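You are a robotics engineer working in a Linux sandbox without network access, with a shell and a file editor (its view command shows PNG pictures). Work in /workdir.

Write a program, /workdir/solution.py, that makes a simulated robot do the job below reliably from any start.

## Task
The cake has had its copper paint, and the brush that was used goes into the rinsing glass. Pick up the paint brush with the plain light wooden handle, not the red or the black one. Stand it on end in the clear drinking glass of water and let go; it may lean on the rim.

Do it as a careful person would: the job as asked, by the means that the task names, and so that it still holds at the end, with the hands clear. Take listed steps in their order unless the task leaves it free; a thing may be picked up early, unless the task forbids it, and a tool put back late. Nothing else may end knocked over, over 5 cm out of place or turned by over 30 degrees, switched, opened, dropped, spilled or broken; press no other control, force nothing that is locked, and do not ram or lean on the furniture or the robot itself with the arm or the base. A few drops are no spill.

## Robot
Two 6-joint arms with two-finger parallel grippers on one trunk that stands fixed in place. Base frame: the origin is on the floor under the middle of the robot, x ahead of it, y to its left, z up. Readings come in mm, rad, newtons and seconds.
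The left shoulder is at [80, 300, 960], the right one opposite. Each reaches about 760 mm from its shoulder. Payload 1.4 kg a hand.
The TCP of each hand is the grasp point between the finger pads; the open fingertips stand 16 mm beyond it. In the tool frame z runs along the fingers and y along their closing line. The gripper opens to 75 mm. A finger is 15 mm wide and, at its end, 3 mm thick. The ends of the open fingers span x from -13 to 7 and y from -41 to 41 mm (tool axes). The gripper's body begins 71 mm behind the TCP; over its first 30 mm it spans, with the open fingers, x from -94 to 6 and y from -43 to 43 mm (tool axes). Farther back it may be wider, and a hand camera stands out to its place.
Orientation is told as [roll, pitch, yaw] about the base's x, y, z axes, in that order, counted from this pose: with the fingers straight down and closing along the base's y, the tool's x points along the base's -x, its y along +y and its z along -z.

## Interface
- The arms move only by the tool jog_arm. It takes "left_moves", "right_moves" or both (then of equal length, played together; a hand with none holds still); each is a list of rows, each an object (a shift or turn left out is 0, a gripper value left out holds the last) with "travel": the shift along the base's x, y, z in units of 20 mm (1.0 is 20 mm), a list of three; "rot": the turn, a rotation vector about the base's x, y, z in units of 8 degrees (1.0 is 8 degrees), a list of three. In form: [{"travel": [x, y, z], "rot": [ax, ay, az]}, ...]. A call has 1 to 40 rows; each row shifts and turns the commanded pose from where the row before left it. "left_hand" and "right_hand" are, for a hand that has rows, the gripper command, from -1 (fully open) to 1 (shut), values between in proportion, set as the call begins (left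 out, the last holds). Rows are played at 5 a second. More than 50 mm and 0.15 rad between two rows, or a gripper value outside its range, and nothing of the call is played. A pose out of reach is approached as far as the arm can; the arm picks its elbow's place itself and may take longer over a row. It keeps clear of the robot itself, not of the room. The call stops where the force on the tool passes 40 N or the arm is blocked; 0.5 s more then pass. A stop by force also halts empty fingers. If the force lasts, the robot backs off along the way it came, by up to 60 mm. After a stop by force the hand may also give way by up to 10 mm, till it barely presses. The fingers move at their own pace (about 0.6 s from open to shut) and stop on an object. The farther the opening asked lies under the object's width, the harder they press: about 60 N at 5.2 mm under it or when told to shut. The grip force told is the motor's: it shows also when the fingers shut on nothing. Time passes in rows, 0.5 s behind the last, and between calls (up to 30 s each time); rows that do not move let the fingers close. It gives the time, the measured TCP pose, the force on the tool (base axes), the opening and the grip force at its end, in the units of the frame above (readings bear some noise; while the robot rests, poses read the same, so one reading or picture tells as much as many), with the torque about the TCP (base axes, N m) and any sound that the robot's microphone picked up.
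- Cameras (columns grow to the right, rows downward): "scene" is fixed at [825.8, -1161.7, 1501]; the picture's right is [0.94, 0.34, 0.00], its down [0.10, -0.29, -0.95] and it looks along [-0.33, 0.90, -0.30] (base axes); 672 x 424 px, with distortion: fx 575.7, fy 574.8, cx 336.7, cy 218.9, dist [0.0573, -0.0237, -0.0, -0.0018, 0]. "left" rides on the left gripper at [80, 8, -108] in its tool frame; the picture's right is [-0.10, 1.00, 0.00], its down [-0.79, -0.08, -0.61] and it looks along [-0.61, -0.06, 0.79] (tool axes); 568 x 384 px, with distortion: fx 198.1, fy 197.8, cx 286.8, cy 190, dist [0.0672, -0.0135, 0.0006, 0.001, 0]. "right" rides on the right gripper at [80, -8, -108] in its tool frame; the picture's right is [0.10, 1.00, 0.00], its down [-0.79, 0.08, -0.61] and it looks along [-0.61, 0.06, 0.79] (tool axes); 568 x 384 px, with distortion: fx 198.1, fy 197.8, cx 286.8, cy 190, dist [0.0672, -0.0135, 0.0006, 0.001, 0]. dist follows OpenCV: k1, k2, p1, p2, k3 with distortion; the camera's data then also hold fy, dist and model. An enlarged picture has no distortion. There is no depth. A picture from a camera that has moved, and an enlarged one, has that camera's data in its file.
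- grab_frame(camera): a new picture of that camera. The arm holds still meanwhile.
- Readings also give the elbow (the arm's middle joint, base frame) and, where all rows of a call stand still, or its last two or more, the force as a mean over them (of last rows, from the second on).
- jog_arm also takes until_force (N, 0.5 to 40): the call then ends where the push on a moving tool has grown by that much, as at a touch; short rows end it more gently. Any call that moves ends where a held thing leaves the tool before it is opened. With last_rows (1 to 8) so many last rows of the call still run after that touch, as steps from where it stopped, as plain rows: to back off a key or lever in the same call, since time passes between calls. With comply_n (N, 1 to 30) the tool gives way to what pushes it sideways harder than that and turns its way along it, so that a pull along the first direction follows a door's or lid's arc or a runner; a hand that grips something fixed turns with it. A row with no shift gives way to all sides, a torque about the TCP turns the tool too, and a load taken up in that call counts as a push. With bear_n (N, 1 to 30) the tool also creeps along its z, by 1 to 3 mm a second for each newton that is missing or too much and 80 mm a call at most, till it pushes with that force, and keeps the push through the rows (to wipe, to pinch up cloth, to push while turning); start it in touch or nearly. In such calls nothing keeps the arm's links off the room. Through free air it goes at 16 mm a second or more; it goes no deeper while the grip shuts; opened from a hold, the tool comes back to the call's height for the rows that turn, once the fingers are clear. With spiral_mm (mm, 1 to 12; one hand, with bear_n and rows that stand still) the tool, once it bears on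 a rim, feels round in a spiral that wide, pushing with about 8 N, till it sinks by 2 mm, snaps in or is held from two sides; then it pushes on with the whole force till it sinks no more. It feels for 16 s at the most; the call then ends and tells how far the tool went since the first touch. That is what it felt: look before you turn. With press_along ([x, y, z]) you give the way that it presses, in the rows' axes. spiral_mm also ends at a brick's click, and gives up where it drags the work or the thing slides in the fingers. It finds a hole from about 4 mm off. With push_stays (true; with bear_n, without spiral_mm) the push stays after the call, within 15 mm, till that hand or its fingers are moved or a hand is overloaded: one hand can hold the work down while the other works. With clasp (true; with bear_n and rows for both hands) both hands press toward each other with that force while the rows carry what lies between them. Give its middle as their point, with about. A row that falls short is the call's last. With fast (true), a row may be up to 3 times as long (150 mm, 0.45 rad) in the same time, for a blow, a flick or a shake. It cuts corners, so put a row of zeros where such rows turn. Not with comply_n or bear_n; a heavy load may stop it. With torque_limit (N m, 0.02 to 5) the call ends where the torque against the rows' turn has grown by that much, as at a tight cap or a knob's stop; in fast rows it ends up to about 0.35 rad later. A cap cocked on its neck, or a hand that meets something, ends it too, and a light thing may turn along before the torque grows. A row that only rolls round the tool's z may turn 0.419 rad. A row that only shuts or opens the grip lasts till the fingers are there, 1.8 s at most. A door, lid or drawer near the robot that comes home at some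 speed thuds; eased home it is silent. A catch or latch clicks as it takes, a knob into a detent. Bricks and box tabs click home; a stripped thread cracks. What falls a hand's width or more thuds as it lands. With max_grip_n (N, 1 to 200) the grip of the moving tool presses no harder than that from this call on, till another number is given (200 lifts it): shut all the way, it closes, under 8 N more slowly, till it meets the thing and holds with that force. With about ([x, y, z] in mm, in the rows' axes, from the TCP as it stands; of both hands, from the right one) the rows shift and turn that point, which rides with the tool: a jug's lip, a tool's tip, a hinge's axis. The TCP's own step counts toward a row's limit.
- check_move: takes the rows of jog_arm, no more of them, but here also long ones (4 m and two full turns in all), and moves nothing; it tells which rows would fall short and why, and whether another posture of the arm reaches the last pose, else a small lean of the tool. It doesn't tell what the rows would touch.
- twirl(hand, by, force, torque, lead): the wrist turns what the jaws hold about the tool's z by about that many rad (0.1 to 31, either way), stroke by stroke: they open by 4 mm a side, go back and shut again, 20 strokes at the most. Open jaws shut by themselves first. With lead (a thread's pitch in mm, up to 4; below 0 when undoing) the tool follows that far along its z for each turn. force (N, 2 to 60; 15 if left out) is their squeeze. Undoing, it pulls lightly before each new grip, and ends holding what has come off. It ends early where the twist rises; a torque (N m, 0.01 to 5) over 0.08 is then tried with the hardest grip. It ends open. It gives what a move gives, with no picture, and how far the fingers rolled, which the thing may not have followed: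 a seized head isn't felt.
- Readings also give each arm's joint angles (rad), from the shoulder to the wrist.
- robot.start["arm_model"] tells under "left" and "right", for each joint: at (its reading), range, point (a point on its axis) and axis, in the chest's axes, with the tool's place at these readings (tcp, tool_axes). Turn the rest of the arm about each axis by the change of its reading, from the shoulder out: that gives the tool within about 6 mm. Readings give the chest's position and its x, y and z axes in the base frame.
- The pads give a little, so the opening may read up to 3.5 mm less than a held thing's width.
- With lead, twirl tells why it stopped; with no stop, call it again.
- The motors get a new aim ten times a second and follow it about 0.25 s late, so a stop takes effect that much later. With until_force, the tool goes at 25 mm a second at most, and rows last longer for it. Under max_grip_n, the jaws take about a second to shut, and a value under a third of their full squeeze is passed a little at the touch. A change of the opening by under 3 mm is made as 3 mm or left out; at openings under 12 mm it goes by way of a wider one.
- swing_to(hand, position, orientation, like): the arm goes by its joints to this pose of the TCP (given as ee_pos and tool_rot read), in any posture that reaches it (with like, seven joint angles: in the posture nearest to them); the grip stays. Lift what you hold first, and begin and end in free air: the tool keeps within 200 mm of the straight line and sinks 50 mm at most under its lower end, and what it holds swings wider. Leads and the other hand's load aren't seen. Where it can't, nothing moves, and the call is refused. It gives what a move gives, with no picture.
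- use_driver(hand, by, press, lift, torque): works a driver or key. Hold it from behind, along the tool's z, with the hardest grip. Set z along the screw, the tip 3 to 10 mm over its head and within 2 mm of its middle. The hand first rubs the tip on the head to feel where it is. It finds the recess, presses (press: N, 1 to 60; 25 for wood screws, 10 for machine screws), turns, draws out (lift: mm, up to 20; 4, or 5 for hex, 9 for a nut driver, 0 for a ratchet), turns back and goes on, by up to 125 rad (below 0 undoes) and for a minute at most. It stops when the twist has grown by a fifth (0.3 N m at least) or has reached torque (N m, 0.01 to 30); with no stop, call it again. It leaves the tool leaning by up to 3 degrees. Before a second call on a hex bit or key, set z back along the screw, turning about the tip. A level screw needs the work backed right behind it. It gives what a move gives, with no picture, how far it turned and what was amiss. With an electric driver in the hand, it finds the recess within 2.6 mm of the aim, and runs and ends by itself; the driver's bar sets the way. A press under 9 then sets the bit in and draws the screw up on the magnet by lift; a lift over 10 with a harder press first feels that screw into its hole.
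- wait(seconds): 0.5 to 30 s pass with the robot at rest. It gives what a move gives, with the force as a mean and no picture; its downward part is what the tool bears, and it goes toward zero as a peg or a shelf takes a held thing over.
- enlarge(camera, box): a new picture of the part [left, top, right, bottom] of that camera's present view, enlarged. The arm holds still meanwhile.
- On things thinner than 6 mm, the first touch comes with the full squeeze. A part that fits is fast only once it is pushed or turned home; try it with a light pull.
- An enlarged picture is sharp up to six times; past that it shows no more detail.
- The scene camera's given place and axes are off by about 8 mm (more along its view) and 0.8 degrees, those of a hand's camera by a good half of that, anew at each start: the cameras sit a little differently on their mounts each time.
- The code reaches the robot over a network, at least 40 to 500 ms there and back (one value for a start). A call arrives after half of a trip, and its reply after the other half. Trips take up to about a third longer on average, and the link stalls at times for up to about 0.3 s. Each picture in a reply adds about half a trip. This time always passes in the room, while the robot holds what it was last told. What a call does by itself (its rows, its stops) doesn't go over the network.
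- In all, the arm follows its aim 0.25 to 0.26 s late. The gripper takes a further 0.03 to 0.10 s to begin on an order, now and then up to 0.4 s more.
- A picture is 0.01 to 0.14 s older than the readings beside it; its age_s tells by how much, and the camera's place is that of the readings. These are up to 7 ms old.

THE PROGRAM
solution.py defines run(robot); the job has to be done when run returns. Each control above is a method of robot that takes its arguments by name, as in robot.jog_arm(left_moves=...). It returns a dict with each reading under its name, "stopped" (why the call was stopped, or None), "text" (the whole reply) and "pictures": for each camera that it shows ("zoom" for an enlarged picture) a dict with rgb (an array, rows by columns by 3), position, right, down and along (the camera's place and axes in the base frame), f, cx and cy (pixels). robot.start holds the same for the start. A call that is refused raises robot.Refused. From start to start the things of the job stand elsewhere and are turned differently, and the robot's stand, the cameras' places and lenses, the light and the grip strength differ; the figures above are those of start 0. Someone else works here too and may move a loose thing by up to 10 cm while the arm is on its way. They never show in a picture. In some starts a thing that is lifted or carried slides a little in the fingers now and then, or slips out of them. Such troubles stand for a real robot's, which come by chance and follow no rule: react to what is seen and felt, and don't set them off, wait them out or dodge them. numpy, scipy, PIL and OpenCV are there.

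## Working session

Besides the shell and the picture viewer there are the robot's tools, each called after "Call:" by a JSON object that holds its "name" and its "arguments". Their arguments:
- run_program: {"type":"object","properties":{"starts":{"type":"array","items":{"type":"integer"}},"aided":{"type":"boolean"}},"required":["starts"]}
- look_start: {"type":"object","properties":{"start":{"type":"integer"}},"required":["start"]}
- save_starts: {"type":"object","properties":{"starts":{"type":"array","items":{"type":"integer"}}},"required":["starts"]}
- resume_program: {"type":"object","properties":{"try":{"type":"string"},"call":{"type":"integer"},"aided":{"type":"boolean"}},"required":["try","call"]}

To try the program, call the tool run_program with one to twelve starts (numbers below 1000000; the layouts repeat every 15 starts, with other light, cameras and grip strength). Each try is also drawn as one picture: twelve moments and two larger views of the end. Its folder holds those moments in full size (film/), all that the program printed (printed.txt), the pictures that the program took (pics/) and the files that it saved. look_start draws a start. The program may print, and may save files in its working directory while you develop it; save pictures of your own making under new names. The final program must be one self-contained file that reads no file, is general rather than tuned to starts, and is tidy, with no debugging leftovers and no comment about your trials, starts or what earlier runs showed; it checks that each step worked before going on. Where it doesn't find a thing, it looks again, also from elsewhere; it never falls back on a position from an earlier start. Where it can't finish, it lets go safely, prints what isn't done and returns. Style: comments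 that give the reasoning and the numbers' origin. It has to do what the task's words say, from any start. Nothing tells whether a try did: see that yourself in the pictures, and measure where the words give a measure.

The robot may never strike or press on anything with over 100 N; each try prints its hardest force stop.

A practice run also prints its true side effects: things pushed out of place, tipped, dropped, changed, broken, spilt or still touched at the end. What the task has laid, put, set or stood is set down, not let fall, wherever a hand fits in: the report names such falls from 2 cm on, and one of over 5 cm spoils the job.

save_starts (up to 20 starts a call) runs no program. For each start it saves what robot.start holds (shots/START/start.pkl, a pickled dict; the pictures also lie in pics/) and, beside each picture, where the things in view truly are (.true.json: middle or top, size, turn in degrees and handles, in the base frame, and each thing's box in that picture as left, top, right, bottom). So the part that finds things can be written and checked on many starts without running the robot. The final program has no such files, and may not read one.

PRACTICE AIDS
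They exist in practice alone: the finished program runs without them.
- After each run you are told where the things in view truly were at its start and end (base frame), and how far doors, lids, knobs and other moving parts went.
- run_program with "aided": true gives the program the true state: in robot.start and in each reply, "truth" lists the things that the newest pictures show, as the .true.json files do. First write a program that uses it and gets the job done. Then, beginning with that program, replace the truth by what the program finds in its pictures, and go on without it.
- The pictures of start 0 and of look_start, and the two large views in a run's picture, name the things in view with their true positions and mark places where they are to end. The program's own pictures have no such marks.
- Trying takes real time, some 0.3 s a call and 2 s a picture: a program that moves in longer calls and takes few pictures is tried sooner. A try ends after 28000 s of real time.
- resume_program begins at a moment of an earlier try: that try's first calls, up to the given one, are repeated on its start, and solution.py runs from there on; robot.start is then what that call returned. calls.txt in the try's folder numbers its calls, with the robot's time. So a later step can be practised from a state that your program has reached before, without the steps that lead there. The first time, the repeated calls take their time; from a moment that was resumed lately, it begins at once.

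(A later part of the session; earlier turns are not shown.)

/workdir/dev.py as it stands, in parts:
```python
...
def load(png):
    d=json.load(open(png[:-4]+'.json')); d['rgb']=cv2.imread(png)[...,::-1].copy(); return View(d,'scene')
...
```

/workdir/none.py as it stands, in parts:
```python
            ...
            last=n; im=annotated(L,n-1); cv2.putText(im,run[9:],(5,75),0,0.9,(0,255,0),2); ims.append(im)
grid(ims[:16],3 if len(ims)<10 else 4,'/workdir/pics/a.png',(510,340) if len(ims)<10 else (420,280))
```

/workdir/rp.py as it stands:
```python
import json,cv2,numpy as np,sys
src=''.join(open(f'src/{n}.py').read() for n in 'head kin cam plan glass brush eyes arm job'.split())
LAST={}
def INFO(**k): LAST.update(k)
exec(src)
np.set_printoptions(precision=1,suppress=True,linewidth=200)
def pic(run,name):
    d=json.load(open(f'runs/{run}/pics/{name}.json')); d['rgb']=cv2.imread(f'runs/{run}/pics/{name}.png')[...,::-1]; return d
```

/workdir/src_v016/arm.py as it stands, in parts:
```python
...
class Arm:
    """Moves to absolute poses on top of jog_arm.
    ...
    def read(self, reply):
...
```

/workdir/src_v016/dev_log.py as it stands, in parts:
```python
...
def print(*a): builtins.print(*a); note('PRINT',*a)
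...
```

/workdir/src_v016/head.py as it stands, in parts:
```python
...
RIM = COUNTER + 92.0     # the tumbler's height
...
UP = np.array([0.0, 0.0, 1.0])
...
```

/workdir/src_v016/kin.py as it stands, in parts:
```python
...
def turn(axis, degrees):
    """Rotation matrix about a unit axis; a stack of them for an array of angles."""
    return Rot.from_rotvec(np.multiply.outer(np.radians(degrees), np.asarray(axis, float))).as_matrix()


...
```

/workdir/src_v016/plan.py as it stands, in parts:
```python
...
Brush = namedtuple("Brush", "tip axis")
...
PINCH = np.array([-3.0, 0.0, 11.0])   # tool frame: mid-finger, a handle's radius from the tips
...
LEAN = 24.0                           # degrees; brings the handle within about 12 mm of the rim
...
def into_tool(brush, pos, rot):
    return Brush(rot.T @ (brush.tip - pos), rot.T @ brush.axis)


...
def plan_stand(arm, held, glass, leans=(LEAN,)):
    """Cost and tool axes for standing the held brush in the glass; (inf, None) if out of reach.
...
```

Call:
{"name": "run_program", "arguments": {"starts": [200,201,202,203,204,205,206,207,208,209,210,211], "aided": false}}

```text
start 200: the program ran to its end; ended at 72 s after 60 calls; force stops 0; side effects: none; picture: runs/018_start200/film.png
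truly, at the start (base frame, mm): wooden paint brush middle [395.0, -45.0, 918.0], turned -152.0 degrees; rinsing glass middle [560.0, -89.0, 960.0], turned -90.0 degrees; top tool cabinet drawer middle [552.0, 335.0, 779.0], slid to 0.0 (shut 0.0, open 475.0); wide black brush middle [614.0, 150.0, 919.0], turned -86.0 degrees; fine red brush middle [656.0, 159.0, 917.0], turned -93.0 degrees; wooden paint brush bristles middle [319.0, -86.0, 918.0], turned to 0.3 degrees (shut 0.0, open 55.0); wide black brush bristles middle [620.0, 60.0, 920.0], turned to 0.4 degrees (shut 0.0, open 55.0); pink icing comb middle [630.0, -400.0, 915.0], turned -90.0 degrees
truly, at the end (base frame, mm): wooden paint brush middle [588.0, -81.0, 1002.0], turned -160.0 degrees; rinsing glass middle [560.0, -89.0, 960.0], turned -90.0 degrees; pink icing comb middle [630.0, -400.0, 915.0], turned -90.0 degrees; wide black brush middle [614.0, 150.0, 919.0], turned -86.0 degrees; fine red brush middle [656.0, 159.0, 917.0], turned -93.0 degrees; small paint bowl middle [678.0, -160.0, 937.0], turned -90.0 degrees; wide black brush bristles middle [620.0, 60.0, 920.0], turned to 0.4 degrees (shut 0.0, open 55.0); top tool cabinet drawer middle [552.0, 335.0, 779.0], slid to 0.0 (shut 0.0, open 475.0)
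truly, parts that move: top tool cabinet drawer slides from 0 (shut) to 475 (open) mm: 0 at the start, 0 to 0 on the way, 0 at the end; wooden paint brush bristles turns from 0 (shut) to 55 (open) degrees: 0.3 at the start, -7 to 0.4 on the way, 0.2 at the end; wide black brush bristles turns from 0 (shut) to 55 (open) degrees: 0.4 at the start, 0.4 to 0.4 on the way, 0.4 at the end; fine red brush bristles turns from 0 (shut) to 55 (open) degrees: 0.3 at the start, 0.3 to 0.3 on the way, 0.3 at the end; turntable platter turns from 0 (shut) to 360 (open) degrees: 0 at the start, 0 to 0 on the way, 0 at the end
The wooden brush stands in the glass.

start 201: the program ran to its end; ended at 95 s after 81 calls; force stops 0; side effects: none; picture: runs/018_start201/film.png
truly, at the start (base frame, mm): wooden paint brush middle [395.0, -126.0, 918.0], turned 65.0 degrees; rinsing glass middle [560.0, -123.0, 960.0], turned -90.0 degrees; top tool cabinet drawer middle [552.0, 385.0, 779.0], slid to 0.0 (shut 0.0, open 475.0); wide black brush middle [614.0, 116.0, 919.0], turned -86.0 degrees; wooden paint brush bristles middle [432.0, -49.0, 918.0], turned to 0.3 degrees (shut 0.0, open 55.0); fine red brush middle [656.0, 125.0, 917.0], turned -93.0 degrees; pink icing comb middle [630.0, -350.0, 915.0], turned -90.0 degrees; wide black brush bristles middle [620.0, 26.0, 920.0], turned to 0.4 degrees (shut 0.0, open 55.0)
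truly, at the end (base frame, mm): wooden paint brush middle [543.0, -150.0, 1007.0], turned 76.0 degrees; rinsing glass middle [560.0, -123.0, 960.0], turned -90.0 degrees; pink icing comb middle [630.0, -350.0, 915.0], turned -90.0 degrees; wide black brush middle [614.0, 116.0, 919.0], turned -86.0 degrees; small paint bowl middle [678.0, -194.0, 937.0], turned -90.0 degrees; fine red brush middle [656.0, 125.0, 917.0], turned -93.0 degrees; top tool cabinet drawer middle [552.0, 385.0, 779.0], slid to 0.0 (shut 0.0, open 475.0); wide black brush bristles middle [620.0, 26.0, 920.0], turned to 0.4 degrees (shut 0.0, open 55.0)
truly, parts that move: top tool cabinet drawer slides from 0 (shut) to 475 (open) mm: 0 at the start, 0 to 0 on the way, 0 at the end; wooden paint brush bristles turns from 0 (shut) to 55 (open) degrees: 0.3 at the start, -0.5 to 0.4 on the way, -0.5 at the end; wide black brush bristles turns from 0 (shut) to 55 (open) degrees: 0.4 at the start, 0.4 to 0.4 on the way, 0.4 at the end; left base cupboard door turns from 0 (shut) to 108 (open) degrees: 0 at the start, 0 to 0 on the way, 0 at the end; turntable platter turns from 0 (shut) to 360 (open) degrees: 0 at the start, 0 to 0 on the way, 0 at the end
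Starting over: the brush isn't under the hand
The wooden brush stands in the glass.

start 202: the program ran to its end; ended at 77 s after 64 calls; force stops 0; side effects: none; picture: runs/018_start202/film.png
truly, at the start (base frame, mm): wooden paint brush middle [431.0, 20.0, 918.0], turned -32.0 degrees; rinsing glass middle [610.0, 81.0, 960.0], turned -90.0 degrees; top tool cabinet drawer middle [602.0, 335.0, 779.0], slid to 0.0 (shut 0.0, open 475.0); wooden paint brush bristles middle [503.0, -26.0, 918.0], turned to 0.3 degrees (shut 0.0, open 55.0); pink icing comb middle [680.0, -400.0, 915.0], turned -90.0 degrees; second tool cabinet drawer middle [602.0, 335.0, 635.0], slid to 0.0 (shut 0.0, open 475.0); left base cupboard door middle [404.0, -192.0, 510.0], turned to 0.0 degrees (shut 0.0, open 108.0)
truly, at the end (base frame, mm): wooden paint brush middle [597.0, 55.0, 1002.0], turned 72.0 degrees; rinsing glass middle [610.0, 81.0, 960.0], turned -90.0 degrees; wide black brush middle [664.0, 320.0, 919.0], turned -86.0 degrees; pink icing comb middle [680.0, -400.0, 915.0], turned -90.0 degrees
truly, parts that move: top tool cabinet drawer slides from 0 (shut) to 475 (open) mm: 0 at the start, 0 to 0 on the way, 0 at the end; wooden paint brush bristles turns from 0 (shut) to 55 (open) degrees: 0.3 at the start, -0.4 to 0.4 on the way, 0 at the end; second tool cabinet drawer slides from 0 (shut) to 475 (open) mm: 0 at the start, 0 to 0 on the way, 0 at the end; left base cupboard door turns from 0 (shut) to 108 (open) degrees: 0 at the start, 0 to 0 on the way, 0 at the end; wide black brush bristles turns from 0 (shut) to 55 (open) degrees: 0.4 at the start, 0.4 to 0.4 on the way, 0.4 at the end; turntable platter turns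 from 0 (shut) to 360 (open) degrees: 0 at the start, 0 to 0 on the way, 0 at the end
The wooden brush stands in the glass.

start 203: the program ran to its end; ended at 82 s after 62 calls; force stops 0; side effects: none; picture: runs/018_start203/film.png
truly, at the start (base frame, mm): wooden paint brush middle [427.0, 147.0, 918.0], turned -104.0 degrees; rinsing glass middle [560.0, 33.0, 960.0], turned -90.0 degrees; wooden paint brush bristles middle [407.0, 63.0, 918.0], turned to 0.3 degrees (shut 0.0, open 55.0); wide black brush middle [614.0, 272.0, 919.0], turned -86.0 degrees; wide black brush bristles middle [620.0, 182.0, 920.0], turned to 0.4 degrees (shut 0.0, open 55.0); top tool cabinet drawer middle [552.0, 385.0, 779.0], slid to 0.0 (shut 0.0, open 475.0); fine red brush middle [656.0, 281.0, 917.0], turned -93.0 degrees; pink icing comb middle [630.0, -350.0, 915.0], turned -90.0 degrees
truly, at the end (base frame, mm): wooden paint brush middle [585.0, 19.0, 1002.0], turned 151.0 degrees; rinsing glass middle [560.0, 33.0, 960.0], turned -90.0 degrees; wide black brush middle [614.0, 272.0, 919.0], turned -86.0 degrees; pink icing comb middle [630.0, -350.0, 915.0], turned -90.0 degrees; wide black brush bristles middle [620.0, 182.0, 920.0], turned to 0.4 degrees (shut 0.0, open 55.0); fine red brush middle [656.0, 281.0, 917.0], turned -93.0 degrees; fine red brush bristles middle [652.0, 199.0, 917.0], turned to 0.3 degrees (shut 0.0, open 55.0); top tool cabinet drawer middle [552.0, 385.0, 779.0], slid to 0.0 (shut 0.0, open 475.0)
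truly, parts that move: wooden paint brush bristles turns from 0 (shut) to 55 (open) degrees: 0.3 at the start, -1.8 to 0.4 on the way, -0 at the end; wide black brush bristles turns from 0 (shut) to 55 (open) degrees: 0.4 at the start, 0.4 to 0.4 on the way, 0.4 at the end; top tool cabinet drawer slides from 0 (shut) to 475 (open) mm: 0 at the start, 0 to 0 on the way, 0 at the end; fine red brush bristles turns from 0 (shut) to 55 (open) degrees: 0.3 at the start, 0.3 to 0.3 on the way, 0.3 at the end; second tool cabinet drawer slides from 0 (shut) to 475 (open) mm: 0 at the start, 0 to 0 on the way, 0 at the end; turntable platter turns from 0 (shut) to 360 (open) degrees: 0 at the start, 0 to 0 on the way, 0 at the end
The wooden brush stands in the glass.

start 204: the program ran to its end; ended at 102 s after 79 calls; force stops 0; side effects: none; picture: runs/018_start204/film.png
truly, at the start (base frame, mm): wooden paint brush middle [416.0, -93.0, 918.0], turned -168.0 degrees; rinsing glass middle [560.0, -8.0, 960.0], turned -90.0 degrees; wide black brush middle [614.0, 231.0, 919.0], turned -86.0 degrees; top tool cabinet drawer middle [552.0, 285.0, 779.0], slid to 0.0 (shut 0.0, open 475.0); wide black brush bristles middle [620.0, 141.0, 920.0], turned to 0.4 degrees (shut 0.0, open 55.0); fine red brush middle [656.0, 240.0, 917.0], turned -93.0 degrees; wooden paint brush bristles middle [332.0, -111.0, 918.0], turned to 0.3 degrees (shut 0.0, open 55.0); pink icing comb middle [630.0, -450.0, 915.0], turned -90.0 degrees
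truly, at the end (base frame, mm): wooden paint brush middle [583.0, 10.0, 1002.0], turned -146.0 degrees; rinsing glass middle [560.0, -8.0, 960.0], turned -90.0 degrees; wide black brush middle [614.0, 231.0, 919.0], turned -86.0 degrees; wide black brush bristles middle [620.0, 141.0, 920.0], turned to 0.4 degrees (shut 0.0, open 55.0); fine red brush middle [656.0, 240.0, 917.0], turned -93.0 degrees; pink icing comb middle [630.0, -450.0, 915.0], turned -90.0 degrees; top tool cabinet drawer middle [552.0, 285.0, 779.0], slid to 0.0 (shut 0.0, open 475.0); small paint bowl middle [678.0, -78.0, 937.0], turned -90.0 degrees
truly, parts that move: top tool cabinet drawer slides from 0 (shut) to 475 (open) mm: 0 at the start, 0 to 0 on the way, 0 at the end; wide black brush bristles turns from 0 (shut) to 55 (open) degrees: 0.4 at the start, 0.4 to 0.4 on the way, 0.4 at the end; wooden paint brush bristles turns from 0 (shut) to 55 (open) degrees: 0.3 at the start, -18.3 to 0.5 on the way, 0.1 at the end; fine red brush bristles turns from 0 (shut) to 55 (open) degrees: 0.3 at the start, 0.3 to 0.3 on the way, 0.3 at the end; turntable platter turns from 0 (shut) to 360 (open) degrees: 0 at the start, 0 to 0 on the way, 0 at the end; left base cupboard door turns from 0 (shut) to 108 (open) degrees: 0 at the start, 0 to 0 on the way, 0 at the end
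Starting over: the brush isn't under the hand
The wooden brush stands in the glass.

start 205: the program ran to its end; ended at 89 s after 81 calls; force stops 0; side effects: none; picture: runs/018_start205/film.png
truly, at the start (base frame, mm): wooden paint brush middle [433.0, 154.0, 918.0], turned 5.0 degrees; rinsing glass middle [610.0, 162.0, 960.0], turned -90.0 degrees; wooden paint brush bristles middle [518.0, 162.0, 918.0], turned to 0.3 degrees (shut 0.0, open 55.0); top tool cabinet drawer middle [602.0, 385.0, 779.0], slid to 0.0 (shut 0.0, open 475.0); wide black brush middle [664.0, 401.0, 919.0], turned -86.0 degrees; pink icing comb middle [680.0, -350.0, 915.0], turned -90.0 degrees; second tool cabinet drawer middle [602.0, 385.0, 635.0], slid to 0.0 (shut 0.0, open 475.0); fine red brush middle [706.0, 410.0, 917.0], turned -93.0 degrees; left base cupboard door middle [404.0, -142.0, 510.0], turned to 0.0 degrees (shut 0.0, open 108.0)
truly, at the end (base frame, mm): wooden paint brush middle [636.0, 177.0, 1005.0], turned -146.0 degrees; rinsing glass middle [610.0, 162.0, 960.0], turned -90.0 degrees; wide black brush bristles middle [670.0, 311.0, 920.0], turned to 0.4 degrees (shut 0.0, open 55.0); wide black brush middle [664.0, 401.0, 919.0], turned -86.0 degrees; pink icing comb middle [680.0, -350.0, 915.0], turned -90.0 degrees; fine red brush bristles middle [702.0, 328.0, 917.0], turned to 0.3 degrees (shut 0.0, open 55.0); fine red brush middle [706.0, 410.0, 917.0], turned -93.0 degrees
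truly, parts that move: wooden paint brush bristles turns from 0 (shut) to 55 (open) degrees: 0.3 at the start, -2.1 to 0.4 on the way, 0.3 at the end; top tool cabinet drawer slides from 0 (shut) to 475 (open) mm: 0 at the start, 0 to 0 on the way, 0 at the end; second tool cabinet drawer slides from 0 (shut) to 475 (open) mm: 0 at the start, 0 to 0 on the way, 0 at the end; left base cupboard door turns from 0 (shut) to 108 (open) degrees: 0 at the start, 0 to 0 on the way, 0 at the end; wide black brush bristles turns from 0 (shut) to 55 (open) degrees: 0.4 at the start, 0.4 to 0.4 on the way, 0.4 at the end; fine red brush bristles turns from 0 (shut) to 55 (open) degrees: 0.3 at the start, 0.3 to 0.3 on the way, 0.3 at the end; turntable platter turns from 0 (shut) to 360 (open) degrees: 0 at the start, 0 to 0 on the way, 0 at the end
Starting over: the brush isn't under the hand
The wooden brush stands in the glass.

start 206: the program ran to its end; ended at 108 s after 98 calls; force stops 0; side effects: none; picture: runs/018_start206/film.png
truly, at the start (base frame, mm): wooden paint brush middle [488.0, 211.0, 918.0], turned -24.0 degrees; rinsing glass middle [560.0, 30.0, 960.0], turned -90.0 degrees; wooden paint brush bristles middle [566.0, 177.0, 918.0], turned to 0.3 degrees (shut 0.0, open 55.0); wide black brush middle [614.0, 269.0, 919.0], turned -86.0 degrees; wide black brush bristles middle [620.0, 179.0, 920.0], turned to 0.4 degrees (shut 0.0, open 55.0); top tool cabinet drawer middle [552.0, 385.0, 779.0], slid to 0.0 (shut 0.0, open 475.0); fine red brush middle [656.0, 278.0, 917.0], turned -93.0 degrees; fine red brush bristles middle [652.0, 196.0, 917.0], turned to 0.3 degrees (shut 0.0, open 55.0); pink icing comb middle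 [630.0, -350.0, 915.0], turned -90.0 degrees
truly, at the end (base frame, mm): wooden paint brush middle [589.0, 35.0, 1002.0], turned -173.0 degrees; rinsing glass middle [560.0, 30.0, 960.0], turned -90.0 degrees; wide black brush middle [614.0, 269.0, 919.0], turned -86.0 degrees; pink icing comb middle [630.0, -350.0, 915.0], turned -90.0 degrees; wide black brush bristles middle [620.0, 179.0, 920.0], turned to 0.4 degrees (shut 0.0, open 55.0); fine red brush middle [656.0, 278.0, 917.0], turned -93.0 degrees; fine red brush bristles middle [652.0, 196.0, 917.0], turned to 0.3 degrees (shut 0.0, open 55.0); top tool cabinet drawer middle [552.0, 385.0, 779.0], slid to 0.0 (shut 0.0, open 475.0)
truly, parts that move: wooden paint brush bristles turns from 0 (shut) to 55 (open) degrees: 0.3 at the start, -6.1 to 0.4 on the way, 0.1 at the end; wide black brush bristles turns from 0 (shut) to 55 (open) degrees: 0.4 at the start, 0.4 to 0.4 on the way, 0.4 at the end; top tool cabinet drawer slides from 0 (shut) to 475 (open) mm: 0 at the start, 0 to 0 on the way, 0 at the end; fine red brush bristles turns from 0 (shut) to 55 (open) degrees: 0.3 at the start, 0.3 to 0.3 on the way, 0.3 at the end; second tool cabinet drawer slides from 0 (shut) to 475 (open) mm: 0 at the start, 0 to 0 on the way, 0 at the end; turntable platter turns from 0 (shut) to 360 (open) degrees: 0 at the start, 0 to 0 on the way, 0 at the end
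The wooden brush stands in the glass.

start 207: the program ran to its end; ended at 101 s after 79 calls; force stops 0; side effects: none; picture: runs/018_start207/film.png
truly, at the start (base frame, mm): wooden paint brush middle [372.0, -237.0, 918.0], turned 82.0 degrees; rinsing glass middle [560.0, -193.0, 960.0], turned -90.0 degrees; top tool cabinet drawer middle [552.0, 335.0, 779.0], slid to 0.0 (shut 0.0, open 475.0); wooden paint brush bristles middle [385.0, -152.0, 918.0], turned to 0.3 degrees (shut 0.0, open 55.0); pink icing comb middle [630.0, -400.0, 915.0], turned -90.0 degrees; wide black brush middle [614.0, 46.0, 919.0], turned -86.0 degrees; fine red brush middle [656.0, 55.0, 917.0], turned -93.0 degrees
truly, at the end (base frame, mm): wooden paint brush middle [585.0, -210.0, 1004.0], turned 146.0 degrees; rinsing glass middle [560.0, -193.0, 960.0], turned -90.0 degrees; pink icing comb middle [630.0, -400.0, 915.0], turned -90.0 degrees; small paint bowl middle [678.0, -263.0, 937.0], turned -90.0 degrees; top tool cabinet drawer middle [552.0, 335.0, 779.0], slid to 0.0 (shut 0.0, open 475.0); wide black brush middle [614.0, 46.0, 919.0], turned -86.0 degrees; wide black brush bristles middle [620.0, -44.0, 920.0], turned to 0.4 degrees (shut 0.0, open 55.0); fine red brush middle [656.0, 55.0, 917.0], turned -93.0 degrees
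truly, parts that move: top tool cabinet drawer slides from 0 (shut) to 475 (open) mm: 0 at the start, 0 to 0 on the way, 0 at the end; wooden paint brush bristles turns from 0 (shut) to 55 (open) degrees: 0.3 at the start, -3 to 0.4 on the way, 0.2 at the end; wide black brush bristles turns from 0 (shut) to 55 (open) degrees: 0.4 at the start, 0.4 to 0.4 on the way, 0.4 at the end; turntable platter turns from 0 (shut) to 360 (open) degrees: 0 at the start, 0 to 0 on the way, 0 at the end; left base cupboard door turns from 0 (shut) to 108 (open) degrees: 0 at the start, 0 to 0 on the way, 0 at the end; fine red brush bristles turns from 0 (shut) to 55 (open) degrees: 0.3 at the start, 0.3 to 0.3 on the way, 0.3 at the end
Starting over: the brush isn't under the hand
The wooden brush stands in the glass.

start 208: the program ran to its end; ended at 77 s after 62 calls; force stops 0; side effects: none; picture: runs/018_start208/film.png
truly, at the start (base frame, mm): wooden paint brush middle [398.0, 88.0, 918.0], turned 129.0 degrees; rinsing glass middle [560.0, 61.0, 960.0], turned -90.0 degrees; wooden paint brush bristles middle [344.0, 154.0, 918.0], turned to 0.3 degrees (shut 0.0, open 55.0); wide black brush middle [614.0, 300.0, 919.0], turned -86.0 degrees; wide black brush bristles middle [620.0, 210.0, 920.0], turned to 0.4 degrees (shut 0.0, open 55.0); top tool cabinet drawer middle [552.0, 285.0, 779.0], slid to 0.0 (shut 0.0, open 475.0); fine red brush middle [656.0, 309.0, 917.0], turned -93.0 degrees; pink icing comb middle [630.0, -450.0, 915.0], turned -90.0 degrees
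truly, at the end (base frame, mm): wooden paint brush middle [587.0, 51.0, 1002.0], turned 156.0 degrees; rinsing glass middle [560.0, 61.0, 960.0], turned -90.0 degrees; wide black brush middle [614.0, 300.0, 919.0], turned -86.0 degrees; wide black brush bristles middle [620.0, 210.0, 920.0], turned to 0.4 degrees (shut 0.0, open 55.0); fine red brush middle [656.0, 309.0, 917.0], turned -93.0 degrees; fine red brush bristles middle [652.0, 227.0, 917.0], turned to 0.3 degrees (shut 0.0, open 55.0); pink icing comb middle [630.0, -450.0, 915.0], turned -90.0 degrees; top tool cabinet drawer middle [552.0, 285.0, 779.0], slid to 0.0 (shut 0.0, open 475.0)
truly, parts that move: wooden paint brush bristles turns from 0 (shut) to 55 (open) degrees: 0.3 at the start, 0.1 to 0.4 on the way, 0.1 at the end; wide black brush bristles turns from 0 (shut) to 55 (open) degrees: 0.4 at the start, 0.4 to 0.4 on the way, 0.4 at the end; top tool cabinet drawer slides from 0 (shut) to 475 (open) mm: 0 at the start, 0 to 0 on the way, 0 at the end; fine red brush bristles turns from 0 (shut) to 55 (open) degrees: 0.3 at the start, 0.3 to 0.3 on the way, 0.3 at the end; second tool cabinet drawer slides from 0 (shut) to 475 (open) mm: 0 at the start, 0 to 0 on the way, 0 at the end; turntable platter turns from 0 (shut) to 360 (open) degrees: 0 at the start, 0 to 0 on the way, 0 at the end
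The wooden brush stands in the glass.

start 209: the program ran to its end; ended at 226 s after 158 calls; force stops 0; side effects: none; picture: runs/018_start209/film.png
truly, at the start (base frame, mm): wooden paint brush middle [463.0, -21.0, 918.0], turned 102.0 degrees; rinsing glass middle [709.0, -50.0, 960.0], turned -90.0 degrees; wooden paint brush bristles middle [445.0, 63.0, 918.0], turned to 0.3 degrees (shut 0.0, open 55.0); top tool cabinet drawer middle [552.0, 335.0, 779.0], slid to 0.0 (shut 0.0, open 475.0); pink icing comb middle [630.0, -400.0, 915.0], turned -90.0 degrees
truly, at the end (base frame, mm): wooden paint brush middle [685.0, -66.0, 1002.0], turned 28.0 degrees; rinsing glass middle [709.0, -50.0, 960.0], turned -90.0 degrees; pink icing comb middle [630.0, -400.0, 915.0], turned -90.0 degrees; top tool cabinet drawer middle [552.0, 335.0, 779.0], slid to 0.0 (shut 0.0, open 475.0)
truly, parts that move: wooden paint brush bristles turns from 0 (shut) to 55 (open) degrees: 0.3 at the start, -12.3 to 0.5 on the way, -0.1 at the end; top tool cabinet drawer slides from 0 (shut) to 475 (open) mm: 0 at the start, 0 to 0 on the way, 0 at the end; wide black brush bristles turns from 0 (shut) to 55 (open) degrees: 0.4 at the start, 0.4 to 0.4 on the way, 0.4 at the end; fine red brush bristles turns from 0 (shut) to 55 (open) degrees: 0.3 at the start, 0.3 to 0.3 on the way, 0.3 at the end; turntable platter turns from 0 (shut) to 360 (open) degrees: 0 at the start, 0 to 0 on the way, 0 at the end
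Starting over: the brush has been moved
Starting over: stopped in row 6 (right hand): the held thing left the tool; the commanded pose is now the measured one
Starting over: the glass is out of reach with the brush held like this
While laying the brush back: stopped in row 2 (right hand): the held thing left the tool; the commanded pose is now the measured one
The wooden brush stands in the glass.

start 210: the program ran to its end; ended at 125 s after 90 calls; force stops 0; side effects: none; picture: runs/018_start210/film.png
truly, at the start (base frame, mm): wooden paint brush middle [406.0, -35.0, 918.0], turned -146.0 degrees; rinsing glass middle [620.0, -50.0, 960.0], turned -90.0 degrees; top tool cabinet drawer middle [552.0, 335.0, 779.0], slid to 0.0 (shut 0.0, open 475.0); wooden paint brush bristles middle [335.0, -83.0, 918.0], turned to 0.3 degrees (shut 0.0, open 55.0); wide black brush middle [674.0, 189.0, 919.0], turned -86.0 degrees; pink icing comb middle [630.0, -400.0, 915.0], turned -90.0 degrees; fine red brush middle [716.0, 198.0, 917.0], turned -93.0 degrees; wide black brush bristles middle [680.0, 99.0, 920.0], turned to 0.4 degrees (shut 0.0, open 55.0)
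truly, at the end (base frame, mm): wooden paint brush middle [643.0, -33.0, 1002.0], turned -150.0 degrees; rinsing glass middle [620.0, -50.0, 960.0], turned -90.0 degrees; pink icing comb middle [630.0, -400.0, 915.0], turned -90.0 degrees; wide black brush middle [674.0, 189.0, 919.0], turned -86.0 degrees; top tool cabinet drawer middle [552.0, 335.0, 779.0], slid to 0.0 (shut 0.0, open 475.0); wide black brush bristles middle [680.0, 99.0, 920.0], turned to 0.4 degrees (shut 0.0, open 55.0); fine red brush middle [716.0, 198.0, 917.0], turned -93.0 degrees
truly, parts that move: top tool cabinet drawer slides from 0 (shut) to 475 (open) mm: 0 at the start, 0 to 0 on the way, 0 at the end; wooden paint brush bristles turns from 0 (shut) to 55 (open) degrees: 0.3 at the start, -1.6 to 0.5 on the way, -0 at the end; wide black brush bristles turns from 0 (shut) to 55 (open) degrees: 0.4 at the start, 0.4 to 0.4 on the way, 0.4 at the end; turntable platter turns from 0 (shut) to 360 (open) degrees: 0 at the start, 0 to 0 on the way, 0 at the end; fine red brush bristles turns from 0 (shut) to 55 (open) degrees: 0.3 at the start, 0.3 to 0.3 on the way, 0.3 at the end
Starting over: stopped in row 7 (right hand): the held thing left the tool; the commanded pose is now the measured one
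The wooden brush stands in the glass.

start 211: the program ran to its end; ended at 67 s after 63 calls; force stops 0; side effects: none; picture: runs/018_start211/film.png
truly, at the start (base frame, mm): wooden paint brush middle [508.0, -132.0, 918.0], turned 114.0 degrees; rinsing glass middle [610.0, -134.0, 960.0], turned -90.0 degrees; wooden paint brush bristles middle [473.0, -54.0, 918.0], turned to 0.3 degrees (shut 0.0, open 55.0); top tool cabinet drawer middle [602.0, 335.0, 779.0], slid to 0.0 (shut 0.0, open 475.0); pink icing comb middle [680.0, -400.0, 915.0], turned -90.0 degrees; second tool cabinet drawer middle [602.0, 335.0, 635.0], slid to 0.0 (shut 0.0, open 475.0); left base cupboard door middle [404.0, -192.0, 510.0], turned to 0.0 degrees (shut 0.0, open 108.0); wide black brush middle [664.0, 105.0, 919.0], turned -86.0 degrees; small paint bowl middle [728.0, -204.0, 937.0], turned -90.0 degrees; fine red brush middle [706.0, 114.0, 917.0], turned -93.0 degrees
truly, at the end (base frame, mm): wooden paint brush middle [638.0, -126.0, 1002.0], turned -160.0 degrees; rinsing glass middle [610.0, -134.0, 960.0], turned -90.0 degrees; pink icing comb middle [680.0, -400.0, 915.0], turned -90.0 degrees; wide black brush middle [664.0, 105.0, 919.0], turned -86.0 degrees; top tool cabinet drawer middle [602.0, 335.0, 779.0], slid to 0.0 (shut 0.0, open 475.0); small paint bowl middle [728.0, -204.0, 937.0], turned -90.0 degrees
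truly, parts that move: wooden paint brush bristles turns from 0 (shut) to 55 (open) degrees: 0.3 at the start, -4.6 to 0.4 on the way, 0 at the end; top tool cabinet drawer slides from 0 (shut) to 475 (open) mm: 0 at the start, 0 to 0 on the way, 0 at the end; second tool cabinet drawer slides from 0 (shut) to 475 (open) mm: 0 at the start, 0 to 0 on the way, 0 at the end; left base cupboard door turns from 0 (shut) to 108 (open) degrees: 0 at the start, 0 to 0 on the way, 0 at the end; wide black brush bristles turns from 0 (shut) to 55 (open) degrees: 0.4 at the start, 0.4 to 0.4 on the way, 0.4 at the end; turntable platter turns from 0 (shut) to 360 (open) degrees: 0 at the start, 0 to 0 on the way, 0 at the end; fine red brush bristles turns from 0 (shut) to 55 (open) degrees: 0.3 at the start, 0.3 to 0.3 on the way, 0.3 at the end
The wooden brush stands in the glass.
```

View /workdir/runs/018_start209/film.png

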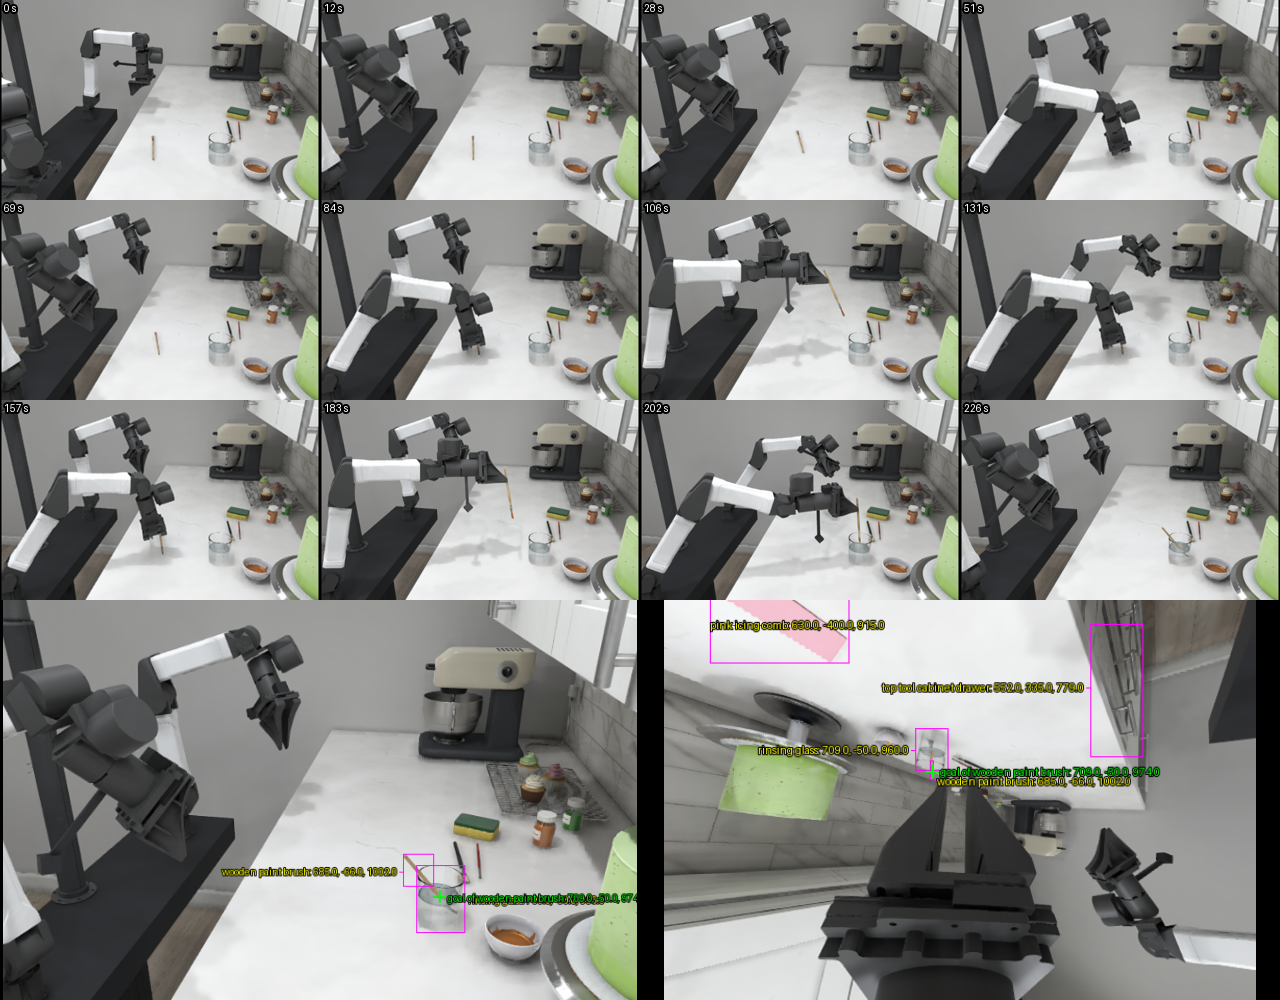

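```bash
cd /workdir && awk '{printf "%s:%s:%s ", $1,$2,substr($4,1,1)}' runs/018_start209/calls.txt; echo; cat > sheet.py <<'EOF'
import cv2,glob,os,numpy as np,sys
run,a,b=sys.argv[1],int(sys.argv[2]),int(sys.argv[3])
fs=[f for f in sorted(glob.glob(f'runs/{run}/pics/*.png')) if a<=int(os.path.basename(f)[:3])<=b]
T=[]
for f in fs:
    im=cv2.imread(f); s=min(300/im.shape[1],200/im.shape[0]); im=cv2.resize(im,None,fx=s,fy=s,interpolation=cv2.INTER_AREA)
    c=np.zeros((200,300,3),np.uint8); c[:im.shape[0],:im.shape[1]]=im[:200,:300]; cv2.putText(c,os.path.basename(f)[:-4],(2,14),0,0.5,(0,0,255),1); T.append(c)
while len(T)%5: T.append(np.zeros_like(T[0]))
cv2.imwrite('pics/a.png',np.vstack([np.hstack(T[i:i+5]) for i in range(0,len(T),5)]))
EOF
ls runs/018_start209/pics/*.png | sed 's/.*\///;s/.png//' | tr '\n' ' '
```

```text
1:3.0:j 2:6.0:j 3:6.2:g 4:6.9:e 5:7.6:e 6:8.4:g 7:8.8:e 8:9.4:e 9:9.9:g 10:10.3:e 11:10.9:e 12:11.6:e 13:17.4:j 14:17.7:g 15:18.9:j 16:20.4:j 17:22.0:j 18:23.2:j 19:28.1:j 20:28.4:g 21:28.8:e 22:29.5:e 23:30.0:g 24:30.4:e 25:30.9:e 26:31.4:g 27:31.9:e 28:32.5:e 29:33.3:e 30:38.8:j 31:39.0:g 32:41.0:j 33:41.3:g 34:43.0:j 35:44.1:j 36:45.3:j 37:46.5:j 38:47.6:j 39:48.8:j 40:50.5:j 41:51.9:j 42:53.6:j 43:55.6:j 44:57.7:j 45:58.6:j 46:60.4:j 47:61.9:j 48:63.7:j 49:68.7:j 50:68.9:g 51:69.3:e 52:70.0:e 53:70.5:g 54:70.9:e 55:71.6:e 56:72.1:g 57:72.5:e 58:73.1:e 59:73.8:e 60:79.1:j 61:79.4:g 62:81.4:j 63:81.6:g 64:83.2:j 65:84.4:j 66:85.6:j 67:86.7:j 68:87.9:j 69:89.1:j 70:90.8:j 71:92.2:j 72:94.0:j 73:95.7:j 74:97.9:j 75:105.7:j 76:106.0:g 77:106.4:e 78:106.8:e 79:112.1:j 80:112.4:g 81:112.8:e 82:113.3:e 83:114.8:j 84:115.8:j 85:117.2:j 86:124.6:j 87:126.5:j 88:127.7:j 89:129.5:j 90:131.3:j 91:132.9:j 92:135.0:j 93:139.9:j 94:144.9:j 95:145.1:g 96:145.5:e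 97:146.2:e 98:146.7:e 99:147.2:e 100:147.7:g 101:148.1:e 102:148.9:e 103:149.4:g 104:149.8:e 105:150.4:e 106:151.0:e 107:156.6:j 108:156.9:g 109:158.9:j 110:159.1:g 111:160.7:j 112:161.9:j 113:163.0:j 114:164.2:j 115:165.3:j 116:166.5:j 117:168.3:j 118:169.6:j 119:171.4:j 120:173.1:j 121:175.1:j 122:182.8:j 123:183.0:g 124:183.4:e 125:183.9:e 126:189.2:j 127:189.5:g 128:189.9:e 129:190.4:e 130:191.9:j 131:195.3:j 132:195.6:g 133:196.0:e 134:196.4:e 135:197.1:g 136:197.5:e 137:198.0:e 138:199.4:j 139:201.6:j 140:201.8:g 141:202.2:e 142:202.7:e 143:203.4:g 144:203.8:e 145:204.3:e 146:205.8:j 147:208.8:j 148:210.6:j 149:211.9:j 150:214.5:j 151:218.7:j 152:219.0:g 153:219.4:e 154:219.8:e 155:220.2:g 156:220.6:e 157:221.2:e 158:226.1:j 
000_left 000_right 000_scene 004_scene 005_zoom 006_zoom 007_right 008_zoom 009_zoom 010_left 011_zoom 012_zoom 013_zoom 017_right 024_scene 025_zoom 026_zoom 027_right 028_zoom 029_zoom 030_left 031_zoom 032_zoom 033_zoom 036_right 038_right 060_scene 061_zoom 062_zoom 063_right 064_zoom 065_zoom 066_left 067_zoom 068_zoom 069_zoom 072_right 074_right 091_scene 092_zoom 093_zoom 096_left 097_zoom 098_zoom 114_scene 115_zoom 116_zoom 117_zoom 118_zoom 119_right 120_zoom 121_zoom 122_left 123_zoom 124_zoom 125_zoom 128_right 130_right 145_scene 146_zoom 147_zoom 149_left 150_zoom 151_zoom 155_scene 156_zoom 157_zoom 158_left 159_zoom 160_zoom 163_scene 164_zoom 165_zoom 166_left 167_zoom 168_zoom 176_scene 177_zoom 178_zoom 179_left 180_zoom 181_zoom 
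```

```bash
cd /workdir && python3 sheet.py 018_start209 72 98 && python3 - <<'EOF'
exec(open('/workdir/rp.py').read())
import pickle
class FR:
    def __init__(s,n): s.start=pickle.load(open(f'/workdir/shots/{n}/start.pkl','rb'))
r=FR(14); arms=[Arm(r,'left'),Arm(r,'right')]
for arm in arms:
  print(arm.hand,arm.chain.base)
  for st in (138,116):
   for slant in (-30,-20,-10,0,10,20,30,40):
    b=Brush(np.zeros(3),np.array([1.,0,0])); x=-b.axis; up=np.c_[x,np.cross(-UP,x),-UP]; rot=turn(up[:,1],slant)@up; pos=b.tip+st*b.axis-rot@PINCH
    held=into_tool(b,pos,rot); row=[]
    for gx in range(690,791,10):
        c,_=plan_stand(arm,held,np.array([gx,-50.,RIM]),(LEAN,LEAN-9,LEAN-18)); row.append('%5.1f'%c)
    print(st,slant,(held.axis*100).round(),' '.join(row))
EOF
```

```text
left [ 60.  299.8 918.7]
138 -30 [-87.   0.  50.]   inf   inf   inf   inf   inf   inf   inf   inf   inf   inf   inf
138 -20 [-94.   0.  34.]   inf   inf   inf   inf   inf   inf   inf   inf   inf   inf   inf
138 -10 [-98.   0.  17.]   1.6   4.9   inf   inf   inf   inf   inf   inf   inf   inf   inf
138 0 [-100.    0.    0.]   3.9   3.9   4.0   4.0   inf   inf   inf   inf   inf   inf   inf
138 10 [-98.   0. -17.]   1.3   1.3   1.3   2.1   2.1   2.2   inf   inf   inf   inf   inf
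138 20 [-94.   0. -34.]   0.5   0.5   0.5   2.2   2.2   2.2   2.2   2.2   inf   inf   inf
138 30 [-87.   0. -50.]   0.5   0.5   0.5   0.5   inf   inf   inf   inf   inf   inf   inf
138 40 [-77.   0. -64.]   inf   inf   inf   inf   inf   inf   inf   inf   inf   inf   inf
116 -30 [-87.   0.  50.]   inf   inf   inf   inf   inf   inf   inf   inf   inf   inf   inf
116 -20 [-94.   0.  34.]   inf   inf   inf   inf   inf   inf   inf   inf   inf   inf   inf
116 -10 [-98.   0.  17.]   inf   inf   inf   inf   inf   inf   inf   inf   inf   inf   inf
116 0 [-100.    0.    0.]   4.4   inf   inf   inf   inf   inf   inf   inf   inf   inf   inf
116 10 [-98.   0. -17.]   3.8   3.8   5.3   inf   inf   inf   inf   inf   inf   inf   inf
116 20 [-94.   0. -34.]   2.9   2.9   3.0   inf   inf   inf   inf   inf   inf   inf   inf
116 30 [-87.   0. -50.]   3.7   3.7   3.7   3.7   inf   inf   inf   inf   inf   inf   inf
116 40 [-77.   0. -64.]   inf   inf   inf   inf   inf   inf   inf   inf   inf   inf   inf
right [  60.  -300.2  918.7]
138 -30 [-87.   0.  50.]   inf   inf   inf   inf   inf   inf   inf   inf   inf   inf   inf
138 -20 [-94.   0.  34.]   1.2   1.6   3.2   4.3   inf   inf   inf   inf   inf   inf   inf
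138 -10 [-98.   0.  17.]   0.9   1.6   1.6   1.6   1.6   4.9   4.9   inf   inf   inf   inf
138 0 [-100.    0.    0.]   0.5   0.5   0.5   0.5   3.9   3.9   4.0   4.0   4.0   inf   inf
138 10 [-98.   0. -17.]   0.4   1.3   1.3   1.3   1.3   1.3   1.3   2.1   2.1   2.2   inf
138 20 [-94.   0. -34.]   0.5   0.5   0.5   0.5   0.5   0.5   0.5   0.5   2.2   2.2   2.2
138 30 [-87.   0. -50.]   0.5   0.5   0.5   0.5   0.5   0.5   0.5   0.5   0.6   inf   inf
138 40 [-77.   0. -64.]   0.5   0.5   0.5   0.5   inf   inf   inf   inf   inf   inf   inf
116 -30 [-87.   0.  50.]   inf   inf   inf   inf   inf   inf   inf   inf   inf   inf   inf
116 -20 [-94.   0.  34.]   inf   inf   inf   inf   inf   inf   inf   inf   inf   inf   inf
116 -10 [-98.   0.  17.]   2.5   3.3   3.8   inf   inf   inf   inf   inf   inf   inf   inf
116 0 [-100.    0.    0.]   3.4   3.4   3.4   3.4   4.4   inf   inf   inf   inf   inf   inf
116 10 [-98.   0. -17.]   3.4   3.4   3.8   3.8   3.8   3.8   3.8   5.3   inf   inf   inf
116 20 [-94.   0. -34.]   2.9   2.9   2.9   2.9   2.9   2.9   2.9   inf   inf   inf   inf
116 30 [-87.   0. -50.]   3.1   3.1   3.1   3.7   3.7   3.7   3.7   3.7   3.7   inf   inf
116 40 [-77.   0. -64.]   3.9   3.9   3.9   3.9   4.0   inf   inf   inf   inf   inf   inf
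```

View /workdir/pics/a.png

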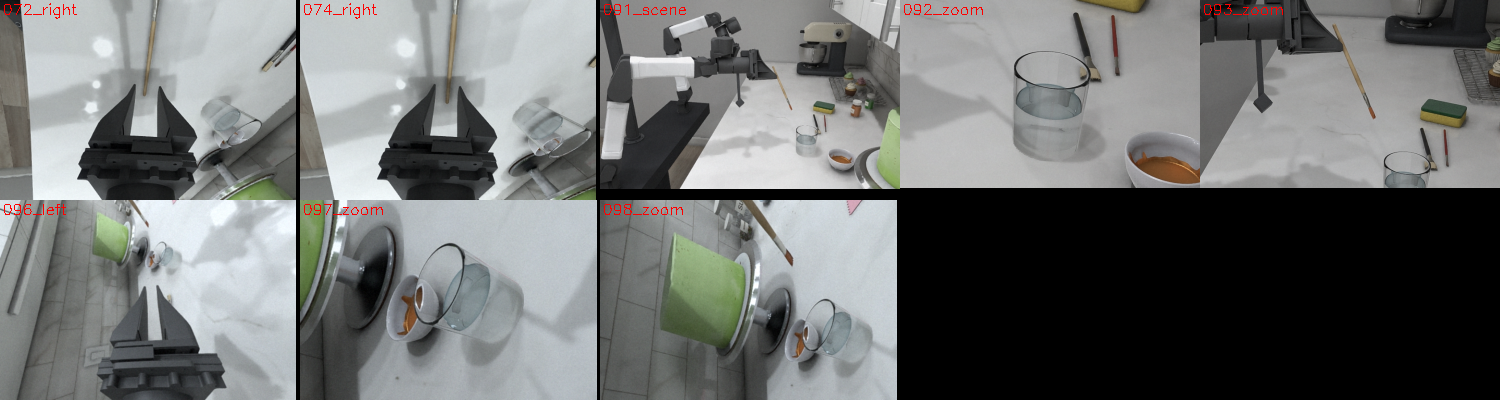

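```bash
cd /workdir && cp solution.py final_018.py && cat > solution.py <<'EOF'
import pickle
def run(robot):
    s = dict(robot.start); s.pop("pictures", None)
    pickle.dump(s, open("state.pkl", "wb"))
    print({k: v for k, v in s.items() if k.startswith("right_")})
    r = robot.grab_frame(camera="scene")
    print([t for t in r.get("truth", []) if "wooden" in t["name"]])
EOF
```

```text
(no output)
```

Call:
{"name": "resume_program", "arguments": {"try": "018_start209", "call": 83, "aided": true}}

```text
start 209: the program ran to its end; ended at 115 s after 1 calls; force stops 0; side effects: brush is still touched; picture: runs/019_start209/film.png
truly, at the start (base frame, mm): wooden paint brush middle [463.0, -21.0, 918.0], turned 102.0 degrees; rinsing glass middle [709.0, -50.0, 960.0], turned -90.0 degrees; wooden paint brush bristles middle [445.0, 63.0, 918.0], turned to 0.3 degrees (shut 0.0, open 55.0); top tool cabinet drawer middle [552.0, 335.0, 779.0], slid to 0.0 (shut 0.0, open 475.0); pink icing comb middle [630.0, -400.0, 915.0], turned -90.0 degrees
truly, at the end (base frame, mm): wooden paint brush middle [605.0, -38.0, 1174.0], turned -28.0 degrees; rinsing glass middle [709.0, -50.0, 960.0], turned -90.0 degrees; wooden paint brush bristles middle [643.0, -59.0, 1100.0], turned to -0.2 degrees (shut 0.0, open 55.0); wide black brush middle [763.0, 189.0, 919.0], turned -86.0 degrees; wide black brush bristles middle [769.0, 99.0, 920.0], turned to 0.4 degrees (shut 0.0, open 55.0); fine red brush middle [805.0, 198.0, 917.0], turned -93.0 degrees; sponge middle [810.0, 335.0, 930.0]; small paint bowl middle [827.0, -120.0, 937.0], turned -90.0 degrees; top tool cabinet drawer middle [552.0, 335.0, 779.0], slid to 0.0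 (shut 0.0, open 475.0); lid middle [955.0, 300.0, 985.0], turned -90.0 degrees
truly, parts that move: wooden paint brush bristles turns from 0 (shut) to 55 (open) degrees: 0.3 at the start, -0.2 to 0.5 on the way, -0.2 at the end; top tool cabinet drawer slides from 0 (shut) to 475 (open) mm: 0 at the start, 0 to 0 on the way, 0 at the end; wide black brush bristles turns from 0 (shut) to 55 (open) degrees: 0.4 at the start, 0.4 to 0.4 on the way, 0.4 at the end
{'right_ee_pos': [588.1, -39.3, 1183.2], 'right_tool_rot': [-1.311, -1.138, 1.686], 'right_contact_force': [3.0, 1.3, 0.1], 'right_mean force': [2.53, 1.12, -0.2], 'right_wrist_torque': [0.03, -0.01, 0.02], 'right_opening': 5.2, 'right_finger_force': 54.9, 'right_joint angles': [0.539, 0.346, 0.0, 1.302, 0.033, 1.758, -0.4], 'right_elbow': [154.0, -244.0, 1207.9]}
[{'name': 'wooden paint brush', 'centre': [605.0, -38.0, 1174.0], 'size': [150.0, 9.0, 8.0], 'yaw': -28.0, 'tilt': 121, 'foot_top_z': [1107.0, 1240.0]}, {'name': 'wooden paint brush bristles', 'centre': [643.0, -59.0, 1100.0], 'moves': 'turns', 'axis': [-0.34, -0.94, 0.08], 'pivot': [639.0, -57.0, 1109.0], 'now': -0.2, 'shut_open': [0.0, 55.0]}]
```

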